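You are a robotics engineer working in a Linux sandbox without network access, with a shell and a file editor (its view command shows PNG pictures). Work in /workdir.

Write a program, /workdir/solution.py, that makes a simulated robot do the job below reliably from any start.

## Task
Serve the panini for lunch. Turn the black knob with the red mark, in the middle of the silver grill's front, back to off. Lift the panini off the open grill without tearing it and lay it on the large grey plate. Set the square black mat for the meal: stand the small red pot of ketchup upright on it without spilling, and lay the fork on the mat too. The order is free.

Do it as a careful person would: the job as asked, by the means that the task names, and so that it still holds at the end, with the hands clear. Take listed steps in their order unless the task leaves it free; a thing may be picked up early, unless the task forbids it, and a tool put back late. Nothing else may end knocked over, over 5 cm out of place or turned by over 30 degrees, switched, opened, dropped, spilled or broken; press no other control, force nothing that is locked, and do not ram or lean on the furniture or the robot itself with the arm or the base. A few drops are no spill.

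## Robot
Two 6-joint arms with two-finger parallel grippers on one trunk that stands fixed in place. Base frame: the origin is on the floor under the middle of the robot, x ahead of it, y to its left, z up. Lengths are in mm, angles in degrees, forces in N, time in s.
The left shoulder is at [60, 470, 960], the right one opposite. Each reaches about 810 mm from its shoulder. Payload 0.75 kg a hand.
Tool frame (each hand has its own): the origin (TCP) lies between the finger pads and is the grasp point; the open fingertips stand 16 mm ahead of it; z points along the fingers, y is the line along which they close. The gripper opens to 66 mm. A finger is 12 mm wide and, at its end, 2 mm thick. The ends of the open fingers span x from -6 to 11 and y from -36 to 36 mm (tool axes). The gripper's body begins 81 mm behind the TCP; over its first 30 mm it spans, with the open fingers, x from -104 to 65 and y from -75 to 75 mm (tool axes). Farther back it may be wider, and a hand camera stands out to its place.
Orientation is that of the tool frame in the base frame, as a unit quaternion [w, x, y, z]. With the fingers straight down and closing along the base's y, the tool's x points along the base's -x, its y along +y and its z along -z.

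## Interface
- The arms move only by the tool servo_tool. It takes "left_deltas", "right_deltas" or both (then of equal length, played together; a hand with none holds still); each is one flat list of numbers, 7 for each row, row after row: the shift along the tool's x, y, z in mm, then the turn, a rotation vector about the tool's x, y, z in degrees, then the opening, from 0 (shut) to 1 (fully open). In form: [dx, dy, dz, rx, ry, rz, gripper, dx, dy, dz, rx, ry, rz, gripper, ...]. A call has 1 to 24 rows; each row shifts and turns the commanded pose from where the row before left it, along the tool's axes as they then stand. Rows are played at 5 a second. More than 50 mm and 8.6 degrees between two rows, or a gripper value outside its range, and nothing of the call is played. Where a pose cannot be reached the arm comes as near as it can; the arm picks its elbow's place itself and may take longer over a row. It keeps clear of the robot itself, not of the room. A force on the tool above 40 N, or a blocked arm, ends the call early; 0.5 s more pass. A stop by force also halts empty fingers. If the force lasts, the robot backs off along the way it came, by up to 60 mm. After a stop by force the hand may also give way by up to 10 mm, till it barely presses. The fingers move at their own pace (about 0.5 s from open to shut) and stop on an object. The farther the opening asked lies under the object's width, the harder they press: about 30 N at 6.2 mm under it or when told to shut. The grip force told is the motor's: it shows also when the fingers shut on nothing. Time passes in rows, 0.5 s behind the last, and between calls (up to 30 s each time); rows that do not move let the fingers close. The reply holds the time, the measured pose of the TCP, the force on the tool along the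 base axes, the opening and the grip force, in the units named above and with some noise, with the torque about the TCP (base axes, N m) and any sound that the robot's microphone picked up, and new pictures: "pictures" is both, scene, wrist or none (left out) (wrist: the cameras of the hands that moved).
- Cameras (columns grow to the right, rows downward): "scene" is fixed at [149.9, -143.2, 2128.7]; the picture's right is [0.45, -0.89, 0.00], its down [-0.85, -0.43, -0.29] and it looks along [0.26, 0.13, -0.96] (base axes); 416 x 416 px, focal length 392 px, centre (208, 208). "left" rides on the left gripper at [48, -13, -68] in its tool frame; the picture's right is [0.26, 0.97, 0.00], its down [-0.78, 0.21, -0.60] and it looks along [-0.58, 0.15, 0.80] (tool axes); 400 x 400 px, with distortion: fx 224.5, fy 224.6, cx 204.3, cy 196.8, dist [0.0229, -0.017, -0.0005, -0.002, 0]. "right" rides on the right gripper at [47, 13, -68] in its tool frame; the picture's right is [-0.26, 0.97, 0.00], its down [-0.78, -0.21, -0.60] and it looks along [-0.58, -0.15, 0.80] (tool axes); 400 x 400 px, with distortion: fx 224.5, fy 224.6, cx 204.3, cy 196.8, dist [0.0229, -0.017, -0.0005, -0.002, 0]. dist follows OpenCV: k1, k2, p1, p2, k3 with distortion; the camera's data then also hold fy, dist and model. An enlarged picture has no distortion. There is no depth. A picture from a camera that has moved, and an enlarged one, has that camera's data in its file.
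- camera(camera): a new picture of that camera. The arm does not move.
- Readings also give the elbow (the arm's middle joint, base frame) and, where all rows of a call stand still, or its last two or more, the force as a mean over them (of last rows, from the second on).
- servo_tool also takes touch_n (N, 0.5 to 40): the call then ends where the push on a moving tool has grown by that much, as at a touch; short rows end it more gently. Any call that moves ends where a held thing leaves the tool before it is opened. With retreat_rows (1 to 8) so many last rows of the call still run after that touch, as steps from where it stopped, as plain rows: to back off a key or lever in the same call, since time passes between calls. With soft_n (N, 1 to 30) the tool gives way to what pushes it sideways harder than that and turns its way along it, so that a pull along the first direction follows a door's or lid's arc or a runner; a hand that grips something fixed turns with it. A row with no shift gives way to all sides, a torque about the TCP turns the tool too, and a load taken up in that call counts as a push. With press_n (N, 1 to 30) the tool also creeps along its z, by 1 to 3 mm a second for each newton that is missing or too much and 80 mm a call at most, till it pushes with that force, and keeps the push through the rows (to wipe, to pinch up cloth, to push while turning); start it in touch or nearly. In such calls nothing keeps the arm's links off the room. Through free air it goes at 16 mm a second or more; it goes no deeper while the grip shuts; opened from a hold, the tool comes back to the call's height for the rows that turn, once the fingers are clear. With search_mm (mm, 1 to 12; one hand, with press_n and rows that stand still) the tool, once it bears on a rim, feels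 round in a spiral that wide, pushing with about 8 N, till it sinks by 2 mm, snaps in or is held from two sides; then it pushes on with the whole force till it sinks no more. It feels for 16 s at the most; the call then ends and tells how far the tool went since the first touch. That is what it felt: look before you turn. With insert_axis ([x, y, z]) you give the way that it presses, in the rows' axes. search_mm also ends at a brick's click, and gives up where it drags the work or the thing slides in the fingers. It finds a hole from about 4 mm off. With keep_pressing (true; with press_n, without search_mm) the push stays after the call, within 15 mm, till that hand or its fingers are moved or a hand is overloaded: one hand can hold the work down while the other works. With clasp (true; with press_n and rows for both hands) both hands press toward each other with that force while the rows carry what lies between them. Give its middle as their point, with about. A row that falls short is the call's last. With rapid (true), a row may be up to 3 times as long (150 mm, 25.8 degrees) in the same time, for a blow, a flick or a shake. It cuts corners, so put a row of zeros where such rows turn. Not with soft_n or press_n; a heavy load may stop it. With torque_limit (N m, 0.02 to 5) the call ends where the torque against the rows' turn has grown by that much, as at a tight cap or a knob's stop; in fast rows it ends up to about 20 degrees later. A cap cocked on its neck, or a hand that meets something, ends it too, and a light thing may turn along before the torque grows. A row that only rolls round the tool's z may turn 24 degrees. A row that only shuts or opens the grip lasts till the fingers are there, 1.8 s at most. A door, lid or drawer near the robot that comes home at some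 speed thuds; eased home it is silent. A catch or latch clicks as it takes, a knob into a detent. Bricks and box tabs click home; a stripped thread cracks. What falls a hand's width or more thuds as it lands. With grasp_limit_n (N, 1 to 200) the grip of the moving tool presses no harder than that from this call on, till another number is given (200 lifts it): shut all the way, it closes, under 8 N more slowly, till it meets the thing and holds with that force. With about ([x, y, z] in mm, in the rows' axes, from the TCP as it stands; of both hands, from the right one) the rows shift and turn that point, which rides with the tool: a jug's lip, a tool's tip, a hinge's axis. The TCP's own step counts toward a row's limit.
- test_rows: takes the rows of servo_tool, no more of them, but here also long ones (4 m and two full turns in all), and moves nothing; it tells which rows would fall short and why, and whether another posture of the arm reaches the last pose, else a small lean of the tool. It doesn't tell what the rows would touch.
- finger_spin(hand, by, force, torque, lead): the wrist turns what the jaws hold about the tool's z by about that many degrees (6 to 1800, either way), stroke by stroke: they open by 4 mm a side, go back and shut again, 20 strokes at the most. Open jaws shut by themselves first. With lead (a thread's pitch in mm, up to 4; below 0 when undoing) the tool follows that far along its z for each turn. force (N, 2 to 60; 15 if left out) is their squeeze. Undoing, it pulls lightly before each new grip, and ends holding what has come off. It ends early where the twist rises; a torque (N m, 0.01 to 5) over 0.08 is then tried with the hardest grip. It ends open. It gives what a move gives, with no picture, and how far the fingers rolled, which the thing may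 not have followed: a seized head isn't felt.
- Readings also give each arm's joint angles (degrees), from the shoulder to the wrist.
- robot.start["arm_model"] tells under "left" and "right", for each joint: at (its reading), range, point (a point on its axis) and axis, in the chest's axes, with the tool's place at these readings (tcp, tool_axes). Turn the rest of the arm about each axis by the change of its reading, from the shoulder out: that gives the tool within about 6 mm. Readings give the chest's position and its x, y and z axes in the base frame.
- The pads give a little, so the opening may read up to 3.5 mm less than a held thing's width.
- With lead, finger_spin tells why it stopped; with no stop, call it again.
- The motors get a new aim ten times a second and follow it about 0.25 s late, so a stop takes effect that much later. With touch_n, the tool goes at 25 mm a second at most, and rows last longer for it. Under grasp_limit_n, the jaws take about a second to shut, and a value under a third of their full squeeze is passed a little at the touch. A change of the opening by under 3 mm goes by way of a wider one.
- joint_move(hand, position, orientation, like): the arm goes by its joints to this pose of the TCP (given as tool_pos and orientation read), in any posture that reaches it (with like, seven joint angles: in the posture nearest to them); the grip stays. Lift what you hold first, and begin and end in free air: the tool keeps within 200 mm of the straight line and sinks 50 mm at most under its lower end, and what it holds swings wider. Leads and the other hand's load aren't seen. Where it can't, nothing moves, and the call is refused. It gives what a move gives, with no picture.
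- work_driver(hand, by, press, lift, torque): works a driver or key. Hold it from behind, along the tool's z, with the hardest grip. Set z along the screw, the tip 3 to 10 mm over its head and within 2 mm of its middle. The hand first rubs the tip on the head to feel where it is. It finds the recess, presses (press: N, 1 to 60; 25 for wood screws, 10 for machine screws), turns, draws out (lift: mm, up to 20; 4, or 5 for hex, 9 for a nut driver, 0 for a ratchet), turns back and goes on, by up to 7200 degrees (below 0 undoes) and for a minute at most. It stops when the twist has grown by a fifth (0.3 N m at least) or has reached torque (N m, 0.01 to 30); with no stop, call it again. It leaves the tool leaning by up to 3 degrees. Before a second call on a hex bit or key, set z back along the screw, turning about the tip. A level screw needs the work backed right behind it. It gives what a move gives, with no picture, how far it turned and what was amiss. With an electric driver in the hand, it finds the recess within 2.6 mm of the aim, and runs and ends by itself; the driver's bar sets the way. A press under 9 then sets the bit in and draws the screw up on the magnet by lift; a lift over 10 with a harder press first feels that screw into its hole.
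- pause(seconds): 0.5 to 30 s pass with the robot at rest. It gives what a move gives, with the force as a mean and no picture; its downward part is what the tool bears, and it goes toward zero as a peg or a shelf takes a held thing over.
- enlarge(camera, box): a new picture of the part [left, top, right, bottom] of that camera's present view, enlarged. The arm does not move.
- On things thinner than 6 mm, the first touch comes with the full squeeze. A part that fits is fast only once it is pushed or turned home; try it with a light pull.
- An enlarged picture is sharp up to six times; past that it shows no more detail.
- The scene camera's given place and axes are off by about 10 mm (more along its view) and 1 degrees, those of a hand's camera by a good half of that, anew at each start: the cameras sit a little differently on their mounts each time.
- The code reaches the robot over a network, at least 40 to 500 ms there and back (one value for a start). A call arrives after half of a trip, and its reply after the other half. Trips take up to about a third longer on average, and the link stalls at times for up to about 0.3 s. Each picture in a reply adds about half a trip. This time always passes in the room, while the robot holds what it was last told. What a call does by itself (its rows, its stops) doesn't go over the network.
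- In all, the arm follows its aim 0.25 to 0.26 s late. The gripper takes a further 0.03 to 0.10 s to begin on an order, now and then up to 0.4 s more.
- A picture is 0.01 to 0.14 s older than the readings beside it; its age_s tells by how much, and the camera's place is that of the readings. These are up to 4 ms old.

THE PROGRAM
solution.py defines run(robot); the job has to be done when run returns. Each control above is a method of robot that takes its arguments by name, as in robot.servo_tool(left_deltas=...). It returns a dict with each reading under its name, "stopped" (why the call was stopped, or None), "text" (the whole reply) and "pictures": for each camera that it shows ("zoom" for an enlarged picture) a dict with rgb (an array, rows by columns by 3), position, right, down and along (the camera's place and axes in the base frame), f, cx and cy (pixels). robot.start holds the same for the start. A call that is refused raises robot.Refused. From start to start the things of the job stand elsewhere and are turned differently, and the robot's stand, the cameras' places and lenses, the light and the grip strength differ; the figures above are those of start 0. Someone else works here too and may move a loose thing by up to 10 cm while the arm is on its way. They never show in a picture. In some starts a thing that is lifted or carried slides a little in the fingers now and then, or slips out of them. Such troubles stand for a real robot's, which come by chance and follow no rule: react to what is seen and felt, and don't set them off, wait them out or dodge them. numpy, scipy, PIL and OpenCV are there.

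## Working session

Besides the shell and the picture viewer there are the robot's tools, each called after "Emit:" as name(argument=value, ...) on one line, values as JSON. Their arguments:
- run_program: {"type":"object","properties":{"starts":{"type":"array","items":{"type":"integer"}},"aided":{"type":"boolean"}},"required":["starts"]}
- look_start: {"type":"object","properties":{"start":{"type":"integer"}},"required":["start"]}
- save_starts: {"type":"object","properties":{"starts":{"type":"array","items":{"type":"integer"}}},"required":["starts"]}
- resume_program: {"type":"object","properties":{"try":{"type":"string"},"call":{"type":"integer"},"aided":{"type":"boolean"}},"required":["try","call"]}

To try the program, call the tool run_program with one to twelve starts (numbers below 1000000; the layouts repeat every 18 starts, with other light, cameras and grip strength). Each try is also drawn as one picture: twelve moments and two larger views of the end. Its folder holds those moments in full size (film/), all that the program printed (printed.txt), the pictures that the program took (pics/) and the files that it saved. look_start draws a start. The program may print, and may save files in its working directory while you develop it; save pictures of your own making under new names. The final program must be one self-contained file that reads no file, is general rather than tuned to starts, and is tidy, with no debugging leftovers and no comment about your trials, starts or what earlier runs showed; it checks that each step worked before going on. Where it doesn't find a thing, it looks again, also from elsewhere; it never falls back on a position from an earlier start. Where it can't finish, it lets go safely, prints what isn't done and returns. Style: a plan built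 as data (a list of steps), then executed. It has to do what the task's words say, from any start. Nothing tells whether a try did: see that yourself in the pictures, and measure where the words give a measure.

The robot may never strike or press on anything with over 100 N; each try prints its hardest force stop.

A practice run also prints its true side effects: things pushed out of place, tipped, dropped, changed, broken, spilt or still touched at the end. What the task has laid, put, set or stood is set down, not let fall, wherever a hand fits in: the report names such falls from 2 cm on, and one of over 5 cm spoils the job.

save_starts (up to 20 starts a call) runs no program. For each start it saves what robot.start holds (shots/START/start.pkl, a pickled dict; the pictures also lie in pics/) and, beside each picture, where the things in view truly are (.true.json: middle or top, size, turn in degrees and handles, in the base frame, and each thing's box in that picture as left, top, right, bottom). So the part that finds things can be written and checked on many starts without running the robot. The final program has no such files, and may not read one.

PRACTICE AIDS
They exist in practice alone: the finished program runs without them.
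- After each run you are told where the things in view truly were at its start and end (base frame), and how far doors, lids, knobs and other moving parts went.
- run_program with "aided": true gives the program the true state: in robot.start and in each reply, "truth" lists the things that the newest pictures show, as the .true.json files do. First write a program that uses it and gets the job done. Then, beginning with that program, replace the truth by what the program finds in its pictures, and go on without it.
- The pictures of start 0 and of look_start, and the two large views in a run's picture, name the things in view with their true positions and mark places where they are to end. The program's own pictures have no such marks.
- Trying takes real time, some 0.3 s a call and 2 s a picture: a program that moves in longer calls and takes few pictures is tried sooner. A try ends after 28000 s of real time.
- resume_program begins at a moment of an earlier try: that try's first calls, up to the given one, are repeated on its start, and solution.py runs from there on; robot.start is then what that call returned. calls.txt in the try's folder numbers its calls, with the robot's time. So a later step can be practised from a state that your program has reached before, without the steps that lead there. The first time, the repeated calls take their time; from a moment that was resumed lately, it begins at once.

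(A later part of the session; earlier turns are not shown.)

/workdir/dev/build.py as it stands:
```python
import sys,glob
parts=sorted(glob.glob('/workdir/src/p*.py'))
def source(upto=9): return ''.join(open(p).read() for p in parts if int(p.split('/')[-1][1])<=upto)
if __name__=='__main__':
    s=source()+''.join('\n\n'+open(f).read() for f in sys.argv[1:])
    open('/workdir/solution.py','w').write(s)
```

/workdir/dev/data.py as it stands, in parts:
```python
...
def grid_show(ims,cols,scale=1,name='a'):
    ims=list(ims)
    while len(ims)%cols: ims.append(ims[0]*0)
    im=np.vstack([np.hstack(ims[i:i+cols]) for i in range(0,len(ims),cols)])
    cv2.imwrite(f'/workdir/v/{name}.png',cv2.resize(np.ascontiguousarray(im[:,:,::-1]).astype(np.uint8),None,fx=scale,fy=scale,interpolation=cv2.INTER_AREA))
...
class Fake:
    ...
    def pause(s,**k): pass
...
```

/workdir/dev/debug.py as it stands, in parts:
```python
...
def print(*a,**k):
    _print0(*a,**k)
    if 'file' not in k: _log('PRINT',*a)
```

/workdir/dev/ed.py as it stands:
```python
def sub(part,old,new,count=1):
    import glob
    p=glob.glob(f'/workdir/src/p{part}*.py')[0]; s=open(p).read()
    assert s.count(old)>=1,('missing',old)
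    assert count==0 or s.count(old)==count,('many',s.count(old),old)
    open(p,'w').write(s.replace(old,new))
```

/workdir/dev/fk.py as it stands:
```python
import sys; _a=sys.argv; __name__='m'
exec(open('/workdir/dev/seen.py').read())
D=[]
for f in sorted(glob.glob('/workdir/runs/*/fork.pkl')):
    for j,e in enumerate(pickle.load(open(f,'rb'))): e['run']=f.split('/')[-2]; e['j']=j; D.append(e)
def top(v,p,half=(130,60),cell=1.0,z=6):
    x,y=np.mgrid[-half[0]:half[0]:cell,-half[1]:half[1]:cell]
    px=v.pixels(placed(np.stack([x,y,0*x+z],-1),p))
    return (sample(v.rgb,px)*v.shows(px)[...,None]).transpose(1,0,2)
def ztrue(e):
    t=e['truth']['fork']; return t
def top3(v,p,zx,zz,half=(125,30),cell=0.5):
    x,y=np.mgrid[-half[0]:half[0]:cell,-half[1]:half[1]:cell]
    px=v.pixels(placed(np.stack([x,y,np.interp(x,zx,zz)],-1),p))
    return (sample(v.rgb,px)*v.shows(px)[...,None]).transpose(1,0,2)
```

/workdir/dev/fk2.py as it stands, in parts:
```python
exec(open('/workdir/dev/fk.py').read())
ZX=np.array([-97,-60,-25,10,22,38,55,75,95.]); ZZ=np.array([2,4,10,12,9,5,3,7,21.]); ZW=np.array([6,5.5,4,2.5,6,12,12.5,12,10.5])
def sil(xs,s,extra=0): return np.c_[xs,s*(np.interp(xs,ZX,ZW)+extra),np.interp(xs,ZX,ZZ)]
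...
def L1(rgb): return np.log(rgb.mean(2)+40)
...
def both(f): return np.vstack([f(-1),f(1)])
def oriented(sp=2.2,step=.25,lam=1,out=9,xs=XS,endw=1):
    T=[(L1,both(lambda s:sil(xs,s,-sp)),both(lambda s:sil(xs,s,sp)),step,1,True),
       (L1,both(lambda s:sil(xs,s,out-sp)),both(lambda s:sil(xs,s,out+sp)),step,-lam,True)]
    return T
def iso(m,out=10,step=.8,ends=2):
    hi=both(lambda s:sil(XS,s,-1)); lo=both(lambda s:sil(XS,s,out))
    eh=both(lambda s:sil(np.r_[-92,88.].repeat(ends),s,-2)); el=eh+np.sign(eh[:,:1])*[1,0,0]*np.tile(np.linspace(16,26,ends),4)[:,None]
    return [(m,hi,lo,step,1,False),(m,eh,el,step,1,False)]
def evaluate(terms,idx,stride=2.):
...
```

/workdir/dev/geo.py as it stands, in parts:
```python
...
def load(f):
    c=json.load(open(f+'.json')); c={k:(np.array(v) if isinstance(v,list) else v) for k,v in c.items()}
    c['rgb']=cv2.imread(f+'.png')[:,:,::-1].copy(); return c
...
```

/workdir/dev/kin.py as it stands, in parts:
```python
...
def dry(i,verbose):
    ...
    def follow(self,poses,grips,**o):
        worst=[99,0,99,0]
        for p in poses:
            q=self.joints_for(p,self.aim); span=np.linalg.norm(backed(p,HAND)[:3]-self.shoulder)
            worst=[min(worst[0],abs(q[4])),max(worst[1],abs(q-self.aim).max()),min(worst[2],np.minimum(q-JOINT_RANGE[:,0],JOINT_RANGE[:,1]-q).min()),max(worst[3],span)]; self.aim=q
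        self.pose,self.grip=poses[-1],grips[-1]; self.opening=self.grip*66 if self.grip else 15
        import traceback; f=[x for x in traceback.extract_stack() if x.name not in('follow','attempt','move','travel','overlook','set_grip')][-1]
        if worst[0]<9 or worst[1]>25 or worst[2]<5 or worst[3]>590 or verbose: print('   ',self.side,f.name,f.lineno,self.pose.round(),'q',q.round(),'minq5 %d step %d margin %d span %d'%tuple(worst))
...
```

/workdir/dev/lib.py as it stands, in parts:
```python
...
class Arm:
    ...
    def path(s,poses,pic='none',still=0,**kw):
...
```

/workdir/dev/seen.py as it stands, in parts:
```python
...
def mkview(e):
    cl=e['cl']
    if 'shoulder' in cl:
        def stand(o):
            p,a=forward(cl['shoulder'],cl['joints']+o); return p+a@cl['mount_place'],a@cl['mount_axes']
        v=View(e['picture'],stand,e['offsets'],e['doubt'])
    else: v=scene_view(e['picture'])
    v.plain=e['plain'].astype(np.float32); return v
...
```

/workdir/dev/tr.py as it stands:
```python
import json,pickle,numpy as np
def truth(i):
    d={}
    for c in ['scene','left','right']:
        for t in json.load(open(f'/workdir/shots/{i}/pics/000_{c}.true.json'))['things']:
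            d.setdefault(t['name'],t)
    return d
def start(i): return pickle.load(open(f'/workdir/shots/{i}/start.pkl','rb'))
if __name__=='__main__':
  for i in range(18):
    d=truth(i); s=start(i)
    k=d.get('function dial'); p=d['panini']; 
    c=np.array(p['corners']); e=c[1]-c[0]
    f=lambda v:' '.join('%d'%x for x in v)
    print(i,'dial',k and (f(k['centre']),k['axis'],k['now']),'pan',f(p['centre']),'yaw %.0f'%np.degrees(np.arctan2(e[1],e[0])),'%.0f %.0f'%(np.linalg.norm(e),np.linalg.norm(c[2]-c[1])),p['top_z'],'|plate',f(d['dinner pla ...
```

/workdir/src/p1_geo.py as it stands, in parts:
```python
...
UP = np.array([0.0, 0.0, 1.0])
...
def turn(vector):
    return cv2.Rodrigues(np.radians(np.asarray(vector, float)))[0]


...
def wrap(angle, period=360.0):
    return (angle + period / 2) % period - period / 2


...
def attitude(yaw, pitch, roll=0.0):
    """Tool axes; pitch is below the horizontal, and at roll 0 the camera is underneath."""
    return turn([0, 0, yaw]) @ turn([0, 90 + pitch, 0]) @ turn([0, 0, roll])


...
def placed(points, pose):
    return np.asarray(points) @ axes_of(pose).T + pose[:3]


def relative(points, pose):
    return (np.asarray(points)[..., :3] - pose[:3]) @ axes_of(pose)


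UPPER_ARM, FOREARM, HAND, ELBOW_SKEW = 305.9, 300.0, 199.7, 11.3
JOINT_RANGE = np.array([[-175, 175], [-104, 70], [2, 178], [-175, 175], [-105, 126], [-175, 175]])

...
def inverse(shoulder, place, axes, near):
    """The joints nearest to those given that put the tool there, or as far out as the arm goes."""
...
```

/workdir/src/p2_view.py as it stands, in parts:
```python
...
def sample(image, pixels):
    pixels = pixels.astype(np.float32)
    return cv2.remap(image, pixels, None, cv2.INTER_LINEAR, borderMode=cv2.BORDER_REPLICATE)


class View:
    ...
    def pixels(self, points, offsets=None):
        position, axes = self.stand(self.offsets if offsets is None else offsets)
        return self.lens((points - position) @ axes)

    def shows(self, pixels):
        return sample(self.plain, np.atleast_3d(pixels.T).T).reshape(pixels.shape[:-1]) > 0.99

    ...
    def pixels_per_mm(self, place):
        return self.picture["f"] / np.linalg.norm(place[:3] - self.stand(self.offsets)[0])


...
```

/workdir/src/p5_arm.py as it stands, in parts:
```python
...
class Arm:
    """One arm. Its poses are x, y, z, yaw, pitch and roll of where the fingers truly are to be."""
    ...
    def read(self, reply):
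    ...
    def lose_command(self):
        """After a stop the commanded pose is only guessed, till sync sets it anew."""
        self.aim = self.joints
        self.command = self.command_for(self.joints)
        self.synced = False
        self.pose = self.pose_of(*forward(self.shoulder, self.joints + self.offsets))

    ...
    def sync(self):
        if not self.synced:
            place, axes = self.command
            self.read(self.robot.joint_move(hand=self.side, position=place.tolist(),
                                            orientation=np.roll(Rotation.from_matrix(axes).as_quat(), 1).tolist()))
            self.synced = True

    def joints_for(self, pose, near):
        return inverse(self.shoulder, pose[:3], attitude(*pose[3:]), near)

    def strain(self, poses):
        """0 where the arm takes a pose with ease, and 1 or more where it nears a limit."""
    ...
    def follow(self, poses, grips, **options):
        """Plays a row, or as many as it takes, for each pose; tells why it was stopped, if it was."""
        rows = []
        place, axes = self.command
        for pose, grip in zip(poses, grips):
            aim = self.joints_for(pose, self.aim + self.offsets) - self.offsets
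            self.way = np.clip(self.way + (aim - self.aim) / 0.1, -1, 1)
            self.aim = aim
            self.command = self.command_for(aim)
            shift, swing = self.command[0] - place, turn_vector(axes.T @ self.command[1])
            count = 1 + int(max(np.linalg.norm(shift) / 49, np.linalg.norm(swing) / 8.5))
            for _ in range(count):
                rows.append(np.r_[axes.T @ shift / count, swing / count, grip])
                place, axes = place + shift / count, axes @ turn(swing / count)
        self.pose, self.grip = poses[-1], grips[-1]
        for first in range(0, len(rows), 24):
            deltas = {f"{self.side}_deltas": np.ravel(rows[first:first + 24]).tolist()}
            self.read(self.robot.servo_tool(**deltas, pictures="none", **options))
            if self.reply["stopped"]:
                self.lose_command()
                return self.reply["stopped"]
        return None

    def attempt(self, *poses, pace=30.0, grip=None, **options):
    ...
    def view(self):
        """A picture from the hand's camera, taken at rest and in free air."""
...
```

Emit:
resume_program(try="024_start55", call=76, aided=true)

```text
start 55: the program ran to its end; ended at 83 s after 0 calls; force stops 0; side effects: none; picture: runs/025_start55/film.png
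truly, at the start (base frame, mm): function dial middle [622.0, -348.0, 957.0], turned to 80.5 degrees (shut 0.0, open 80.0); panini middle [718.0, -418.0, 1024.0]; dinner plate middle [430.0, -187.0, 922.0], turned -175.0 degrees; ramekin middle [377.0, 177.0, 933.0], turned -178.0 degrees; table mat top [618.0, 229.0, 916.0], turned 179.0 degrees; fork middle [344.0, 428.0, 921.0], turned 154.0 degrees; plastic board middle [500.0, 650.0, 915.0], turned 0.0 degrees
truly, at the end (base frame, mm): function dial middle [622.0, -348.0, 957.0], turned to 80.5 degrees (shut 0.0, open 80.0); panini middle [718.0, -418.0, 1024.0]; dinner plate middle [430.0, -187.0, 922.0], turned -175.0 degrees; ramekin middle [377.0, 177.0, 933.0], turned -178.0 degrees; table mat top [615.0, 240.0, 916.0], turned -180.0 degrees; fork middle [547.0, 379.0, 923.0], turned 32.0 degrees; table mat middle [615.0, 240.0, 913.0], turned -180.0 degrees; microwave timer dial middle [790.0, 417.0, 1008.0], turned to 0.0 degrees (shut 0.0, open 300.0); microwave power dial middle [790.0, 417.0, 1105.0], turned to 180.0 degrees (shut 0.0, open 180.0); plastic board middle [500.0, 650.0, 915.0], turned 0.0 degrees; left cabinet drawer middle [492.0, 555.0, 778.0], slid to 0.0 (shut 0.0, open 475.0); microwave door middle [818.0, 646.0, 1052.0], turned to 0.0 degrees (shut 0.0, open 100.0); burger patty middle [921.0, 225.0, 925.0]; side plate middle [920.0, 225.0, 920.0], turned -90.0 degrees
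truly, parts that move: function dial turns from 0 (shut) to 80 (open) degrees: 80.5 at the start, 80.5 to 80.5 on the way, 80.5 at the end; microwave power dial turns from 0 (shut) to 180 (open) degrees: 180 at the start, 180 to 180 on the way, 180 at the end; microwave timer dial turns from 0 (shut) to 300 (open) degrees: 0 at the start, 0 to 0 on the way, 0 at the end; left cabinet drawer slides from 0 (shut) to 475 (open) mm: 0 at the start, 0 to 0 on the way, 0 at the end; microwave door turns from 0 (shut) to 100 (open) degrees: 0 at the start, 0 to 0 on the way, 0 at the end; microwave turntable turns from 0 (shut) to 90 (open) degrees: 0 at the start, 0 to 0 on the way, 0 at the end
{'stopped': None, 'clock': 83.0, 'left_tool_pos': [532.1, 390.3, 1034.6], 'left_orientation': [0.077, 0.932, 0.283, -0.213], 'left_ft_force': [33.4, -2.7, 9.3], 'left_ft_torque': [0.06, 0.36, -0.06], 'left_opening': 27.8, 'left_grasp_force': 0.2, 'left_joint angles': [2.8, 45.6, 0.0, 27.6, 20.3, 125.7, -134.3], 'left_elbow': [315.6, 455.8, 1129.2], 'left hand out of reach, approached as far as the arm can': 'row 2 (row 2: joint 5 at its end (1 is at the shoulder); short by 32.0 mm and 0.0 degrees)', 'right_tool_pos': [198.9, -679.1, 1190.2], 'right_orientation': [0.003, 0.425, 0.905, -0.001], 'right_ft_force': [1.0, -0.6, 0.3], 'right_ft_torque': [0.0, 0.05, 0.06], 'right_opening': 66.0, 'right_grasp_force': 0.0, 'right_joint angles': [-56.5, -15.6, 0.0, 80.9, 0.1, 114.2, -6.3], 'right_elbow': [45.0, -453.5, 1263.8], "left joints allow a turn about the tool's z of": [40.0, -310.0], 'chest position': [0.0, -0.1, 960.1], 'chest axes': [[1.0, 0.0, 0.0], [0.0, 1.0, 0.0], [0.0, 0.0, 1.0]]}
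clock: 83.0
left_tool_pos: [532.1, 390.3, 1034.6]
left_orientation: [0.077, 0.932, 0.283, -0.213]
left_ft_force: [33.4, -2.7, 9.3]
left_ft_torque: [0.06, 0.36, -0.06]
left_opening: 27.8
left_grasp_force: 0.2
left_joint angles: [2.8, 45.6, 0.0, 27.6, 20.3, 125.7, -134.3]
left_elbow: [315.6, 455.8, 1129.2]
left hand out of reach, approached as far as the arm can: row 2 (row 2: joint 5 at its end (1 is at the shoulder); short by 32.0 mm and 0.0 degrees)
right_tool_pos: [198.9, -679.1, 1190.2]
right_orientation: [0.003, 0.425, 0.905, -0.001]
right_ft_force: [1.0, -0.6, 0.3]
right_ft_torque: [0.0, 0.05, 0.06]
right_opening: 66.0
right_grasp_force: 0.0
right_joint angles: [-56.5, -15.6, 0.0, 80.9, 0.1, 114.2, -6.3]
right_elbow: [45.0, -453.5, 1263.8]
left joints allow a turn about the tool's z of: [40.0, -310.0]
chest position: [0.0, -0.1, 960.1]
chest axes: [[1.0, 0.0, 0.0], [0.0, 1.0, 0.0],
```

```bash
cd /workdir && cat > /tmp/t1.py <<'EOF'
np.set_printoptions(suppress=True,precision=1,linewidth=170)
def run(robot):
    def show(r): print(r['clock'],r['stopped'],r['left_tool_pos'],r['left_joint angles'],[(k,v) for k,v in r.items() if 'reach' in k])
    R=Rotation.from_quat(np.roll(robot.start['left_orientation'],-1)).as_matrix()
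    show(robot.start)
    show(robot.servo_tool(left_deltas=[0,0,0,0,0,0,.4]*2,pictures='none'))
    for _ in range(3): show(robot.servo_tool(left_deltas=(R.T@[0,0,-20]).tolist()+[0,0,0,.4],pictures='none'))
    show(robot.servo_tool(left_deltas=((R.T@[0,0,40]).tolist()+[0,0,0,.4])*5,pictures='none'))
    arm=Arm(robot,'left'); arm.read(robot.pause(seconds=.5)); arm.lose_command(); arm.sync(); show(arm.reply)
    show(robot.servo_tool(left_deltas=(R.T@[0,0,-20]).tolist()+[0,0,0,.4],pictures='none'))
EOF
python dev/build.py /tmp/t1.py
```

```text
(no output)
```

Emit:
resume_program(try="024_start55", call=76, aided=true)

```text
start 55: the program ran to its end; ended at 90 s after 8 calls; force stops 0; side effects: none; picture: runs/026_start55/film.png
truly, at the start (base frame, mm): function dial middle [622.0, -348.0, 957.0], turned to 80.5 degrees (shut 0.0, open 80.0); panini middle [718.0, -418.0, 1024.0]; dinner plate middle [430.0, -187.0, 922.0], turned -175.0 degrees; ramekin middle [377.0, 177.0, 933.0], turned -178.0 degrees; table mat top [618.0, 229.0, 916.0], turned 179.0 degrees; fork middle [344.0, 428.0, 921.0], turned 154.0 degrees; plastic board middle [500.0, 650.0, 915.0], turned 0.0 degrees
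truly, at the end (base frame, mm): function dial middle [622.0, -348.0, 957.0], turned to 80.5 degrees (shut 0.0, open 80.0); panini middle [718.0, -418.0, 1024.0]; dinner plate middle [430.0, -187.0, 922.0], turned -175.0 degrees; ramekin middle [377.0, 177.0, 933.0], turned -178.0 degrees; table mat top [615.0, 240.0, 916.0], turned -180.0 degrees; fork middle [547.0, 379.0, 923.0], turned 32.0 degrees; table mat middle [615.0, 240.0, 913.0], turned -180.0 degrees; microwave timer dial middle [790.0, 417.0, 1008.0], turned to 0.0 degrees (shut 0.0, open 300.0); microwave power dial middle [790.0, 417.0, 1105.0], turned to 180.0 degrees (shut 0.0, open 180.0); plastic board middle [500.0, 650.0, 915.0], turned 0.0 degrees; microwave door middle [818.0, 646.0, 1052.0], turned to 0.0 degrees (shut 0.0, open 100.0); burger patty middle [921.0, 225.0, 925.0]; side plate middle [920.0, 225.0, 920.0], turned -90.0 degrees
truly, parts that move: function dial turns from 0 (shut) to 80 (open) degrees: 80.5 at the start, 80.5 to 80.5 on the way, 80.5 at the end; microwave timer dial turns from 0 (shut) to 300 (open) degrees: 0 at the start, 0 to 0 on the way, 0 at the end; microwave power dial turns from 0 (shut) to 180 (open) degrees: 180 at the start, 180 to 180 on the way, 180 at the end; microwave door turns from 0 (shut) to 100 (open) degrees: 0 at the start, 0 to 0 on the way, 0 at the end
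83.0 None [532.1, 390.3, 1034.6] [2.8, 45.6, 0.0, 27.6, 20.3, 125.7, -134.3] [('left hand out of reach, approached as far as the arm can', 'row 2 (row 2: joint 5 at its end (1 is at the shoulder); short by 32.0 mm and 0.0 degrees)')]
84.0 None [532.0, 390.4, 1034.8] [2.8, 45.6, 0.0, 27.6, 20.3, 125.7, -134.3] []
84.7 None [531.3, 390.0, 1014.8] [2.8, 43.0, 0.0, 36.5, 19.1, 120.0, -136.8] []
85.5 None [529.4, 390.4, 994.3] [2.8, 41.2, 0.0, 43.7, 18.2, 114.8, -138.6] []
86.3 None [529.6, 390.2, 974.8] [2.8, 40.8, 0.0, 48.2, 17.7, 110.9, -140.0] []
87.2 None [522.8, 391.1, 1059.9] [2.8, 41.6, 0.0, 29.6, 20.3, 125.8, -134.2] [('left hand out of reach, approached as far as the arm can', 'row 2 (row 2: joint 5 at its end (1 is at the shoulder); short by 11.0 mm and 0.0 degrees)')]
89.1 None [524.2, 391.3, 1058.1] [2.8, 41.8, 0.0, 29.6, 20.1, 125.5, -134.2] []
89.8 None [526.5, 391.0, 1031.7] [2.8, 40.3, 0.0, 37.7, 19.0, 119.8, -136.5] []
```

```bash
cd /workdir && cat > /tmp/e3.py <<'EOF'
import sys; sys.path.insert(0,'/workdir/dev')
from ed import sub
sub(1,"JOINT_RANGE = np.array([[-175, 175], [-104, 70], [2, 178], [-175, 175], [-105, 126], [-175, 175]])",
      "LOWEST_JOINTS, HIGHEST_JOINTS = [-172, -101, 5, -172, -102, -172], [172, 67, 175, 172, 123, 172]")
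sub(5,"""            aim = self.joints_for(pose, self.aim + self.offsets) - self.offsets
""","""            aim = inverse(self.shoulder, pose[:3], attitude(*pose[3:]), self.aim + self.offsets) - self.offsets
            aim = aim.clip(LOWEST_JOINTS, HIGHEST_JOINTS)
""")
sub(5,"""    def joints_for(self, pose, near):
        return inverse(self.shoulder, pose[:3], attitude(*pose[3:]), near)

""","")
sub(5,"""            if self.reply["stopped"]:
                self.lose_command()
                return self.reply["stopped"]
        return None
""","""            stopped = self.reply["stopped"] or next((key for key in self.reply if "as far as the arm can" in key), None)
            if stopped:
                self.lose_command()
                return stopped
        return None
""")
EOF
python /tmp/e3.py
sed -i 's/q=self.joints_for(p,self.aim)/q=inverse(self.shoulder,p[:3],attitude(*p[3:]),self.aim)/; s/JOINT_RANGE\[:,0\]/LOWEST_JOINTS/; s/JOINT_RANGE\[:,1\]/np.array(HIGHEST_JOINTS)/' dev/kin.py
cat >> dev/fk.py <<'EOF'
D=[e for i,e in enumerate(D) if not(e['run']=='024_start55' and e['j'] in(14,15,16))]
for r,a,b in (('58',(418,490,-77),(485,232,-90)),('59',(353,528,-150),(475,392,-152)),('55',(344,428,154),(618,304,178)),('54',(532,470,38),(581,243,-1)),('40',(418,490,-77),(484,225,-90)),('45',(520,511,-134),(563,316,180))):
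    S=[e for e in load('023_start'+r) if e['shape']=='FORK' and 'shoulder' not in e['cl']]
    sel=[(S[-1],b)] if r!='58' else [(S[3],b)]
    if r in('54','40'): sel.append((S[0],a))
    if r=='59': sel.append((S[3],(335,465,-150)))
    for e,t in sel: e.update(kind='scene',run='023_'+r,true=np.r_[t[:2],912,t[2],0,0]); D.append(e)
EOF
cat > /tmp/x1.py <<'EOF'
exec(open('/workdir/dev/fk2.py').read())
cv2.setNumThreads(1)
S=[i for i,e in enumerate(D) if e['kind']=='scene']
def ev(n,t):
    o=evaluate(t,S[int(_a[1])::2]); np.save(f'/tmp/{n}_{_a[1]}.npy',o)
ev('edgy',iso(edgys)); ev('orient',oriented(lam=.7))
EOF
time (python /tmp/x1.py 0 > /tmp/o0 2>&1 & python /tmp/x1.py 1 > /tmp/o1 2>&1; wait); cat /tmp/o0 /tmp/o1; python - <<'EOF'
import numpy as np
np.set_printoptions(precision=2,suppress=True,linewidth=200)
for n in('edgy','orient'):
    o=np.vstack([np.load(f'/tmp/{n}_{i}.npy') for i in(0,1)]); print(n); print('true',np.sort(o[:,0])); print('flipm',np.sort(o[:,0]-o[:,1])[:12]); print('false',np.sort(o[:,2])[::3]); print('margin',np.sort(o[:,0]-o[:,2])[:12])
EOF
```

```text
edgy
true [0.7  0.75 0.81 0.83 0.83 0.84 0.85 0.86 0.87 0.88 0.88 0.88 0.89 0.89 0.89 0.9  0.91 0.92 0.93 0.93 0.93 0.94 0.94 0.95 0.95 0.95 0.96 0.97 0.97 0.99 0.99 0.99 1.   1.   1.   1.   1.   1.   1.
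 1.  ]
flipm [-0.04 -0.01  0.02  0.06  0.07  0.08  0.09  0.1   0.1   0.12  0.13  0.15]
false [0.81 0.85 0.85 0.88 0.88 0.88 0.89 0.89 0.89 0.9  0.9  0.9  0.91 0.92]
margin [-0.2  -0.17 -0.05 -0.05 -0.04 -0.01 -0.01 -0.01 -0.01 -0.01 -0.01 -0.  ]
orient
true [0.56 0.58 0.63 0.64 0.64 0.64 0.66 0.66 0.66 0.67 0.67 0.68 0.68 0.68 0.69 0.7  0.7  0.7  0.7  0.71 0.72 0.72 0.72 0.73 0.77 0.78 0.78 0.79 0.82 0.83 0.84 0.85 0.85 0.87 0.87 0.88 0.88 0.88 0.9
 0.93]
flipm [0.   0.02 0.05 0.05 0.06 0.07 0.07 0.09 0.1  0.1  0.13 0.13]
false [0.68 0.7  0.72 0.72 0.72 0.74 0.74 0.75 0.75 0.75 0.75 0.75 0.75 0.77]
margin [-0.21 -0.14 -0.12 -0.11 -0.11 -0.1  -0.08 -0.08 -0.07 -0.07 -0.06 -0.06]
real	1m9.268s
user	2m12.452s
sys	0m2.343s
```

```bash
cd /workdir && cat >> dev/fk2.py <<'EOF'
def srch(view,groups,around,reach,yaws,cell=2):
    combine,terms=groups
    inner=np.ceil(np.broadcast_to(reach,2)/cell).astype(int); rim=int(150/cell)+2
    xs,ys=(around[i]+cell*np.arange(-inner[i]-rim,inner[i]+rim+1) for i in(0,1))
    grid=np.stack(np.broadcast_arrays(xs[:,None],ys,around[2]),-1)
    cache=view.__dict__.setdefault('cache',{})
    if 'rgb' not in cache: cache['rgb']=cv2.GaussianBlur(view.rgb,(0,0),max(.3,.3*cell*view.pixels_per_mm(around)))
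    def tv(m,l):
        if (m,l) not in cache:
            px=view.pixels(grid+l*cell*UP); cache[m,l]=np.where(view.shows(px),m(sample(cache['rgb'],px)),np.nan).astype(np.float32)
        return cache[m,l]
    win=lambda m,c:tv(m,c[2])[rim+c[0]:,rim+c[1]:][:2*inner[0]+1,:2*inner[1]+1]
    best=np.full(2*inner+1,-9.,np.float32); by=np.zeros_like(best)
    for yaw in yaws:
        R=turn([0,0,yaw]).T; G=[]
        for m,hi,lo,step,uns in terms:
            sub=np.zeros(best.shape,np.float32)
            for a,b in zip(np.round(hi@R/cell).astype(int).tolist(),np.round(lo@R/cell).astype(int).tolist()):
                sub+=np.clip(cv2.patchNaNs(cv2.absdiff(win(m,a),win(m,b)) if uns else win(m,a)-win(m,b),0),-step,step)
            G.append(sub/(step*len(hi)))
        tot=combine(np.array(G))
        by[tot>best]=yaw; best=np.maximum(best,tot)
    return best,by,grid[rim:-rim,rim:-rim]
def parts(m,step,out=10,inn=-1,n=(8,6),far=(14,22,30)):
    T=[]
    for xs in(np.linspace(-90,15,n[0]),np.linspace(36,86,n[1])):
        for s in(-1,1): T.append((m,sil(xs,s,inn),sil(xs,s,out),step,False))
    for x,d in((-90.,-1),(84.,1)):
        hi=both(lambda s:sil(np.full(len(far),x),s,-3)); lo=hi.copy(); lo[:,0]=d*(97+np.tile(far,2))
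        T.append((m,hi,lo,step,False))
    return T
mean=lambda G:G.mean(0)
half=lambda G:.5*G.mean(0)+.5*G.min(0)
def summary(n,o):
    f=lambda a:' '.join('%.2f'%x for x in a)
    print('%-12s true %s med %.2f | flipm %s med %.2f | false %s med %.2f | margin %s | dx %.0f±%.0f dy %.1f da %.1f'%(n,f(np.sort(o[:,0])[:4]),np.median(o[:,0]),f(np.sort(o[:,0]-o[:,1])[:4]),np.median(o[:,0]-o[:,1]),f(np.sort(o[:,2])[::-1][:2]),np.median(o[:,2]),f(np.sort(o[:,0]-o[:,2])[:5]),o[:,3].mean(),*o[:,3:].std(0)),flush=True)
K={'scene':[i for i,e in enumerate(D) if e['kind']=='scene'],'far':[i for i,e in enumerate(D) if e['kind']=='hand55']}
K['115']=[i+1 for i in K['far']]; K['55']=[i+2 for i in K['far'] if (D[i+2]['run'],D[i+2]['j'])!=('024_start58',3)]
def many(L,kinds):
    import multiprocessing as mp
    global _L; _L=L; cv2.setNumThreads(1)
    with mp.Pool(2) as p:
        for (j,k),o in zip(*(lambda J:(J,p.imap(_job,J)))([(j,k) for j in range(len(L)) for k in kinds])): summary(L[j][0]+' '+k,o)
def _job(a): return evaluate(_L[a[0]][1],K[a[1]])
EOF
cat > /tmp/x1.py <<'EOF'
exec(open('/workdir/dev/fk2.py').read())
_job.__module__='__main__'
many([('e mean',(mean,parts(edgys,.8))),('e half',(half,parts(edgys,.8))),('a mean',(mean,parts(apart,.2,inn=-3))),('a half',(half,parts(apart,.2,inn=-3))),('e1.3 half',(half,parts(edgys,1.3))),('e1.3 mean',(mean,parts(edgys,1.3)))],['scene','far'])
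EOF
time python /tmp/x1.py
```

```text
e mean scene true 0.69 0.82 0.82 0.83 med 0.97 | flipm -0.10 -0.05 -0.05 -0.01 med 0.12 | false 0.95 0.93 med 0.87 | margin -0.22 -0.06 -0.06 -0.05 -0.04 | dx -7±13 dy 13.6 da 1.7
e mean far   true 0.15 0.65 0.65 0.70 med 0.88 | flipm -0.05 0.03 0.03 0.06 med 0.14 | false 0.71 0.64 med 0.51 | margin -0.11 0.09 0.10 0.10 0.13 | dx 0±6 dy 4.1 da 2.8
e half scene true 0.50 0.68 0.69 0.72 med 0.91 | flipm -0.18 -0.07 0.04 0.06 med 0.24 | false 0.89 0.88 med 0.72 | margin -0.33 -0.14 -0.11 -0.04 -0.03 | dx -7±14 dy 14.3 da 2.3
e half far   true 0.07 0.35 0.36 0.38 med 0.75 | flipm -0.10 -0.07 -0.05 -0.00 med 0.19 | false 0.55 0.48 med 0.27 | margin -0.06 0.05 0.06 0.11 0.15 | dx -0±8 dy 3.8 da 2.9
a mean scene true 0.63 0.64 0.65 0.68 med 0.91 | flipm -0.07 -0.06 -0.04 -0.04 med 0.21 | false 0.98 0.97 med 0.77 | margin -0.31 -0.25 -0.21 -0.10 -0.07 | dx -7±13 dy 14.4 da 1.9
a mean far   true 0.06 0.34 0.40 0.50 med 0.74 | flipm -0.01 0.02 0.03 0.03 med 0.15 | false 0.62 0.57 med 0.42 | margin -0.19 -0.07 -0.01 0.07 0.10 | dx -1±8 dy 4.7 da 2.4
a half scene true 0.40 0.45 0.52 0.53 med 0.83 | flipm -0.15 -0.14 -0.03 -0.02 med 0.30 | false 0.92 0.92 med 0.59 | margin -0.37 -0.31 -0.25 -0.18 -0.15 | dx -7±13 dy 14.5 da 2.2
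a half far   true 0.03 0.18 0.26 0.27 med 0.50 | flipm -0.07 -0.02 0.00 0.01 med 0.12 | false 0.49 0.43 med 0.20 | margin -0.09 -0.02 0.01 0.05 0.06 | dx -0±7 dy 4.5 da 3.1
e1.3 half scene true 0.44 0.59 0.62 0.62 med 0.83 | flipm -0.12 -0.01 -0.01 0.07 med 0.28 | false 0.72 0.71 med 0.58 | margin -0.28 -0.09 -0.07 0.02 0.04 | dx -7±14 dy 13.8 da 1.8
e1.3 half far true 0.07 0.31 0.31 0.32 med 0.62 | flipm -0.05 -0.03 0.01 0.01 med 0.16 | false 0.40 0.35 med 0.22 | margin -0.06 0.04 0.05 0.06 0.14 | dx -0±9 dy 4.1 da 2.6
e1.3 mean scene true 0.63 0.73 0.77 0.78 med 0.91 | flipm -0.08 -0.08 -0.06 -0.00 med 0.17 | false 0.82 0.82 med 0.77 | margin -0.18 -0.07 -0.01 -0.00 0.01 | dx -5±13 dy 13.9 da 1.5
e1.3 mean far true 0.13 0.51 0.56 0.57 med 0.76 | flipm -0.01 0.05 0.06 0.06 med 0.15 | false 0.59 0.55 med 0.44 | margin -0.11 0.10 0.10 0.11 0.13 | dx 0±7 dy 3.7 da 2.5
real	2m39.162s
user	5m11.048s
sys	0m1.323s
```

```bash
cd /workdir && cat > /tmp/x2.py <<'EOF'
exec(open('/workdir/dev/fk2.py').read())
T=(half,parts(edgys,1.3)); ims=[]; R=[]
for i in K['scene']:
    e=D[i]; v=mkview(e); t=e['true']
    b,by,g=srch(v,T,np.r_[540,330,913,0,0,0],[290,350],np.arange(0,360,3.)+t[3]); rel=relative(g,t)
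    near=(np.abs(rel[...,1])<40)&(np.abs(rel[...,0])<60); far=(np.abs(rel[...,1])>54)|(np.abs(rel[...,0])>120)
    k1=np.unravel_index(np.where(near,b,-9).argmax(),b.shape); k2=np.unravel_index(np.where(far,b,-9).argmax(),b.shape)
    R.append((b[k1]-b[k2],i,b[k1],b[k2],top(v,np.r_[g[k1],by[k1],0,0],half=(160,50)),top(v,np.r_[g[k2],by[k2],0,0],half=(160,50)),abs(wrap(by[k1]-t[3]))))
R.sort(key=lambda r:r[0]-(r[6]>90))
for r in R[:14]:
    a,b=r[4].astype(np.uint8).copy(),r[5].astype(np.uint8).copy()
    cv2.putText(a,'%d %.2f'%(r[1],r[2]),(3,13),0,.5,(0,255,0),1); cv2.putText(b,'%.2f'%r[3],(3,13),0,.5,(0,255,0),1); ims+=[a,b]
grid_show(ims,4)
EOF
python /tmp/x2.py
```

```text
(no output)
```

View /workdir/v/a.png

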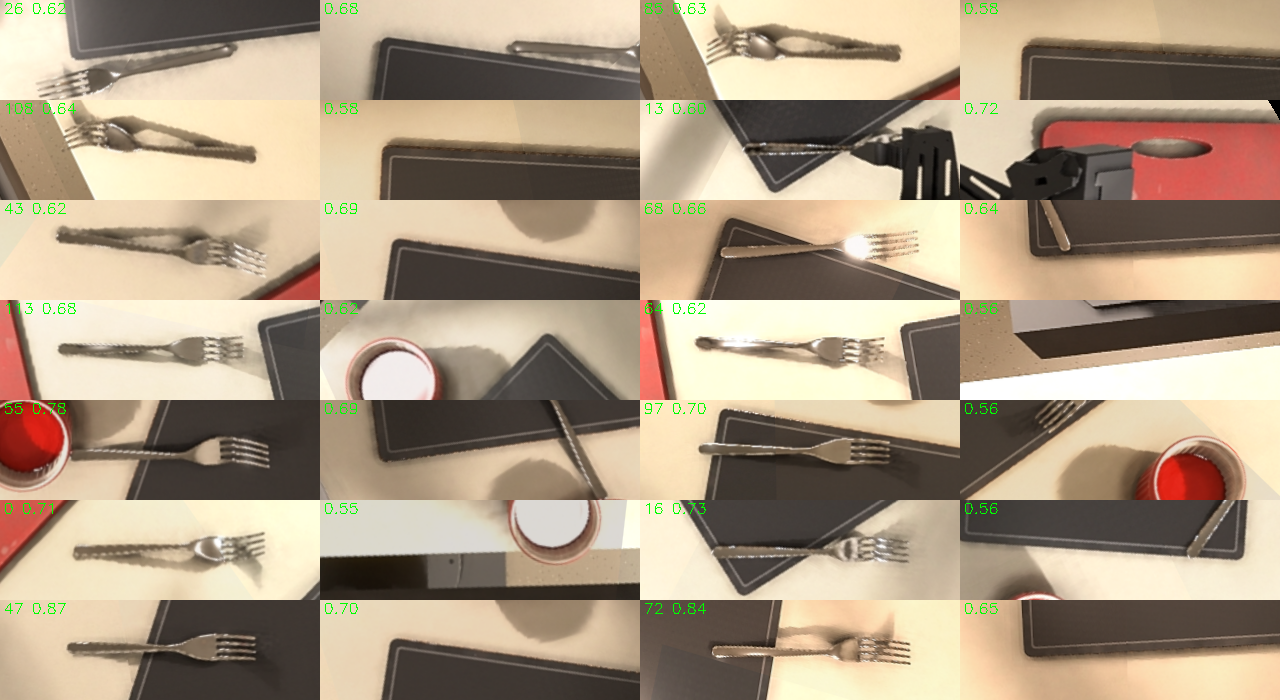

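```bash
cd /workdir && cat > /tmp/x3.py <<'EOF'
exec(open('/workdir/dev/fk2.py').read())
T=(mean,parts(edgys,1.3))
def cands(i):
    e=D[i]; v=mkview(e); t=e['true']; sc=e['kind']=='scene'; C=[]
    for flip in (0,180):
        if sc: b,by,g=srch(v,T,np.r_[540,330,913,0,0,0],[290,350],np.arange(-90,90,2.)+t[3]+flip)
        else: b,by,g=srch(v,T,t,55,np.arange(-20,21,1.5)+t[3]+flip)
        pk=np.argwhere(b==ndimage.maximum_filter(b,25)); pk=sorted(pk,key=lambda k:-b[tuple(k)])[:(10 if sc else 3)]
        for k in pk:
            k=tuple(k); p=np.r_[g[k],by[k],0,0]; r=relative(p,t); da=abs(wrap(p[3]-t[3])); on=abs(r[1])<(40 if sc else 10)
            C.append((b[k],p,'T' if on and abs(r[0])<40 and da<9 else 'F' if on and abs(r[0])<70 and da>168 else 'x'))
    return C
if __name__:
    import multiprocessing as mp; cv2.setNumThreads(1); cands.__module__='__main__'
    with mp.Pool(2) as p: C=p.map(cands,range(len(D)))
    pickle.dump(C,open('/workdir/dev/fkc.pkl','wb'))
EOF
time python /tmp/x3.py
cat > /tmp/x4.py <<'EOF'
exec(open('/workdir/dev/fk2.py').read())
C=pickle.load(open('/workdir/dev/fkc.pkl','rb'))
def tines(v,p,per=7.3):
    x,y=np.mgrid[62:90:2.,-20:20.5:1.]
    px=v.pixels(placed(np.stack([x,y,np.interp(x,ZX,ZZ)],-1),p)); L=L1(sample(v.rgb,px))
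    prof=ndimage.uniform_filter1d(L,4,axis=0)
    wave=np.exp(2j*np.pi*y/per)*np.gradient(prof,axis=1)*v.shows(px)
    loc=np.abs(ndimage.uniform_filter1d(wave,7,axis=1)).mean(0)     # per y
    best=max(min(loc[c-7],loc[c],loc[c+7]) for c in range(16,25))
    g=np.abs(np.gradient(prof,axis=1)); coh=max((np.abs(wave[:,c-13:c+14].sum(1))).sum()/(g[:,c-13:c+14].sum()+.01*27*14) for c in range(16,25))
    return best,coh
def sides(v,p):
    xs=np.linspace(-90,90,16); a,b=(L1(sample(v.rgb,v.pixels(placed(sil(xs,s,14),p))[None]))[0] for s in(-1,1))
    return np.minimum(np.abs(a-b)/.6,1).mean()
for kind in('scene','far','115','55'):
    R={k:[] for k in 'TFx'}
    for i in K[kind]:
        v=mkview(D[i])
        for k in 'TFx':
            c=sorted([c for c in C[i] if c[2]==k],key=lambda c:-c[0])[:(8 if k=='x' else 1)]
            R[k]+=[(s,*tines(v,p),sides(v,p)) for s,p,_ in c]
    for k in R:
        a=np.array(R[k]); print(kind,k,len(a),' | '.join(' '.join('%.3f'%x for x in np.percentile(a[:,j],[0,10,50,90,100])) for j in range(4)))
EOF
python /tmp/x4.py
```

```text
scene T 39 0.722 0.798 0.920 0.990 1.000 | 0.012 0.043 0.078 0.163 0.176 | 0.434 0.486 0.658 0.735 0.739 | 0.023 0.034 0.176 0.566 0.707
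scene F 37 0.630 0.693 0.757 0.843 0.889 | 0.005 0.027 0.037 0.050 0.062 | 0.140 0.170 0.434 0.559 0.640 | 0.026 0.056 0.382 0.529 0.896
scene x 320 0.660 0.702 0.726 0.770 0.816 | 0.001 0.006 0.022 0.040 0.083 | 0.078 0.120 0.247 0.458 0.673 | 0.139 0.715 0.994 1.000 1.000
far T 23 0.545 0.617 0.767 0.924 0.966 | 0.019 0.021 0.043 0.099 0.160 | 0.391 0.492 0.542 0.697 0.719 | 0.021 0.047 0.200 0.601 0.693
far F 21 0.435 0.556 0.616 0.683 0.718 | 0.003 0.004 0.019 0.030 0.072 | 0.107 0.114 0.247 0.377 0.556 | 0.156 0.223 0.324 0.576 0.767
far x 61 0.000 0.183 0.417 0.559 0.735 | 0.000 0.000 0.007 0.024 0.042 | 0.000 0.024 0.126 0.320 0.517 | 0.025 0.090 0.342 0.760 1.000
115 T 23 0.579 0.717 0.801 0.919 0.932 | 0.019 0.037 0.054 0.123 0.173 | 0.354 0.430 0.583 0.696 0.724 | 0.030 0.056 0.213 0.657 0.881
115 F 24 0.407 0.479 0.594 0.699 0.736 | 0.003 0.009 0.023 0.046 0.051 | 0.059 0.125 0.239 0.606 0.652 | 0.088 0.136 0.382 0.556 0.910
115 x 60 0.000 0.052 0.334 0.614 0.891 | 0.000 0.000 0.006 0.035 0.082 | 0.000 0.004 0.150 0.355 0.673 | 0.051 0.201 0.416 0.885 0.955
55 T 24 0.606 0.639 0.731 0.861 0.899 | 0.015 0.038 0.070 0.140 0.249 | 0.357 0.429 0.559 0.713 0.765 | 0.027 0.057 0.245 0.594 0.930
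55 F 22 0.415 0.459 0.539 0.631 0.760 | 0.001 0.005 0.025 0.043 0.061 | 0.126 0.197 0.352 0.530 0.621 | 0.046 0.182 0.395 0.614 0.995
55 x 46 0.062 0.220 0.414 0.714 0.743 | 0.000 0.001 0.012 0.033 0.045 | 0.000 0.055 0.226 0.381 0.455 | 0.099 0.214 0.506 0.909 1.000
real	0m43.067s
user	1m7.245s
sys	0m1.261s
```

```bash
cd /workdir && sed -i '/^for kind in/,$d' /tmp/x4.py && cat >> /tmp/x4.py <<'EOF'
F=[[(s,*tines(v,p),sides(v,p),k) for s,p,k in C[i]] for i in range(len(D)) for v in [mkview(D[i])]]
f=lambda a:' '.join('%.2f'%x for x in a)
for wt,ws in((0,.3),(.3,.2),(.5,.25),(.5,.15),(.8,.2)):
  print(wt,ws)
  for kind in('scene','far','115','55'):
    o=np.array([[max([s+wt*(c-.55)-ws*d for s,_,c,d,k in F[i] if k==kk],default=0) for kk in 'TFx'] for i in K[kind]]); o=o[o[:,0]!=0]
    print('  ',kind,len(o),len(K[kind]),'true',f(np.sort(o[:,0])[:4]),'| flipm',f(np.sort(o[:,0]-o[:,1])[:4]),'| false',f(np.sort(o[:,2])[::-1][:5]),'| margin',f(np.sort(o[:,0]-o[:,2])[:4]))
EOF
python /tmp/x4.py
```

```text
0 0.3
   scene 39 40 true 0.58 0.59 0.66 0.68 | flipm -0.04 -0.00 0.02 0.05 | false 0.70 0.67 0.65 0.63 0.61 | margin 0.03 0.06 0.08 0.13
   far 23 25 true 0.41 0.53 0.53 0.54 | flipm -0.07 0.03 0.05 0.07 | false 0.58 0.58 0.55 0.55 0.51 | margin 0.10 0.15 0.15 0.16
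   115 23 25 true 0.32 0.53 0.58 0.58 | flipm 0.04 0.05 0.11 0.12 | false 0.73 0.64 0.61 0.57 0.44 | margin 0.09 0.12 0.12 0.14
   55 24 24 true 0.33 0.52 0.53 0.55 | flipm 0.06 0.07 0.08 0.09 | false 0.67 0.56 0.51 0.50 0.45 | margin 0.06 0.11 0.13 0.14
0.3 0.2
   scene 39 40 true 0.63 0.68 0.71 0.74 | flipm 0.07 0.10 0.11 0.11 | false 0.64 0.63 0.63 0.62 0.60 | margin 0.08 0.10 0.12 0.17
   far 23 25 true 0.47 0.54 0.55 0.56 | flipm 0.10 0.12 0.13 0.16 | false 0.52 0.51 0.51 0.51 0.46 | margin 0.15 0.24 0.25 0.27
   115 23 25 true 0.39 0.59 0.62 0.63 | flipm 0.01 0.16 0.17 0.21 | false 0.69 0.59 0.56 0.51 0.42 | margin 0.10 0.14 0.20 0.23
   55 24 24 true 0.38 0.53 0.57 0.59 | flipm 0.09 0.10 0.11 0.14 | false 0.65 0.52 0.50 0.47 0.46 | margin 0.05 0.11 0.13 0.19
0.5 0.25
   scene 39 40 true 0.61 0.66 0.67 0.72 | flipm 0.12 0.15 0.16 0.17 | false 0.60 0.60 0.60 0.57 0.57 | margin 0.10 0.15 0.16 0.18
   far 23 25 true 0.46 0.49 0.54 0.55 | flipm 0.15 0.18 0.19 0.22 | false 0.50 0.43 0.43 0.42 0.40 | margin 0.19 0.31 0.32 0.33
   115 23 25 true 0.34 0.54 0.58 0.59 | flipm -0.02 0.13 0.21 0.27 | false 0.64 0.54 0.47 0.45 0.39 | margin 0.12 0.15 0.27 0.28
   55 24 24 true 0.30 0.50 0.53 0.55 | flipm 0.10 0.12 0.12 0.17 | false 0.61 0.46 0.43 0.42 0.40 | margin 0.07 0.12 0.13 0.20
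0.5 0.15
   scene 39 40 true 0.66 0.73 0.73 0.74 | flipm 0.13 0.13 0.15 0.15 | false 0.70 0.67 0.67 0.67 0.67 | margin 0.06 0.07 0.11 0.15
   far 23 25 true 0.51 0.55 0.55 0.57 | flipm 0.13 0.19 0.20 0.22 | false 0.52 0.50 0.45 0.45 0.42 | margin 0.18 0.30 0.32 0.33
   115 23 25 true 0.43 0.59 0.60 0.62 | flipm -0.01 0.10 0.20 0.26 | false 0.66 0.56 0.50 0.46 0.42 | margin 0.11 0.16 0.25 0.25
   55 24 24 true 0.39 0.51 0.57 0.59 | flipm 0.09 0.13 0.13 0.17 | false 0.64 0.53 0.48 0.46 0.44 | margin 0.05 0.11 0.13 0.22
0.8 0.2
   scene 39 40 true 0.64 0.68 0.71 0.73 | flipm 0.11 0.12 0.15 0.23 | false 0.68 0.66 0.66 0.66 0.66 | margin 0.06 0.08 0.12 0.18
   far 23 25 true 0.48 0.50 0.55 0.55 | flipm 0.17 0.27 0.30 0.30 | false 0.50 0.40 0.38 0.35 0.34 | margin 0.24 0.40 0.42 0.42
   115 23 25 true 0.37 0.53 0.55 0.56 | flipm -0.05 0.05 0.26 0.30 | false 0.59 0.50 0.39 0.39 0.38 | margin 0.14 0.17 0.31 0.36
   55 24 24 true 0.30 0.46 0.51 0.55 | flipm 0.09 0.12 0.15 0.16 | false 0.58 0.46 0.41 0.38 0.35 | margin 0.08 0.12 0.13 0.24
```

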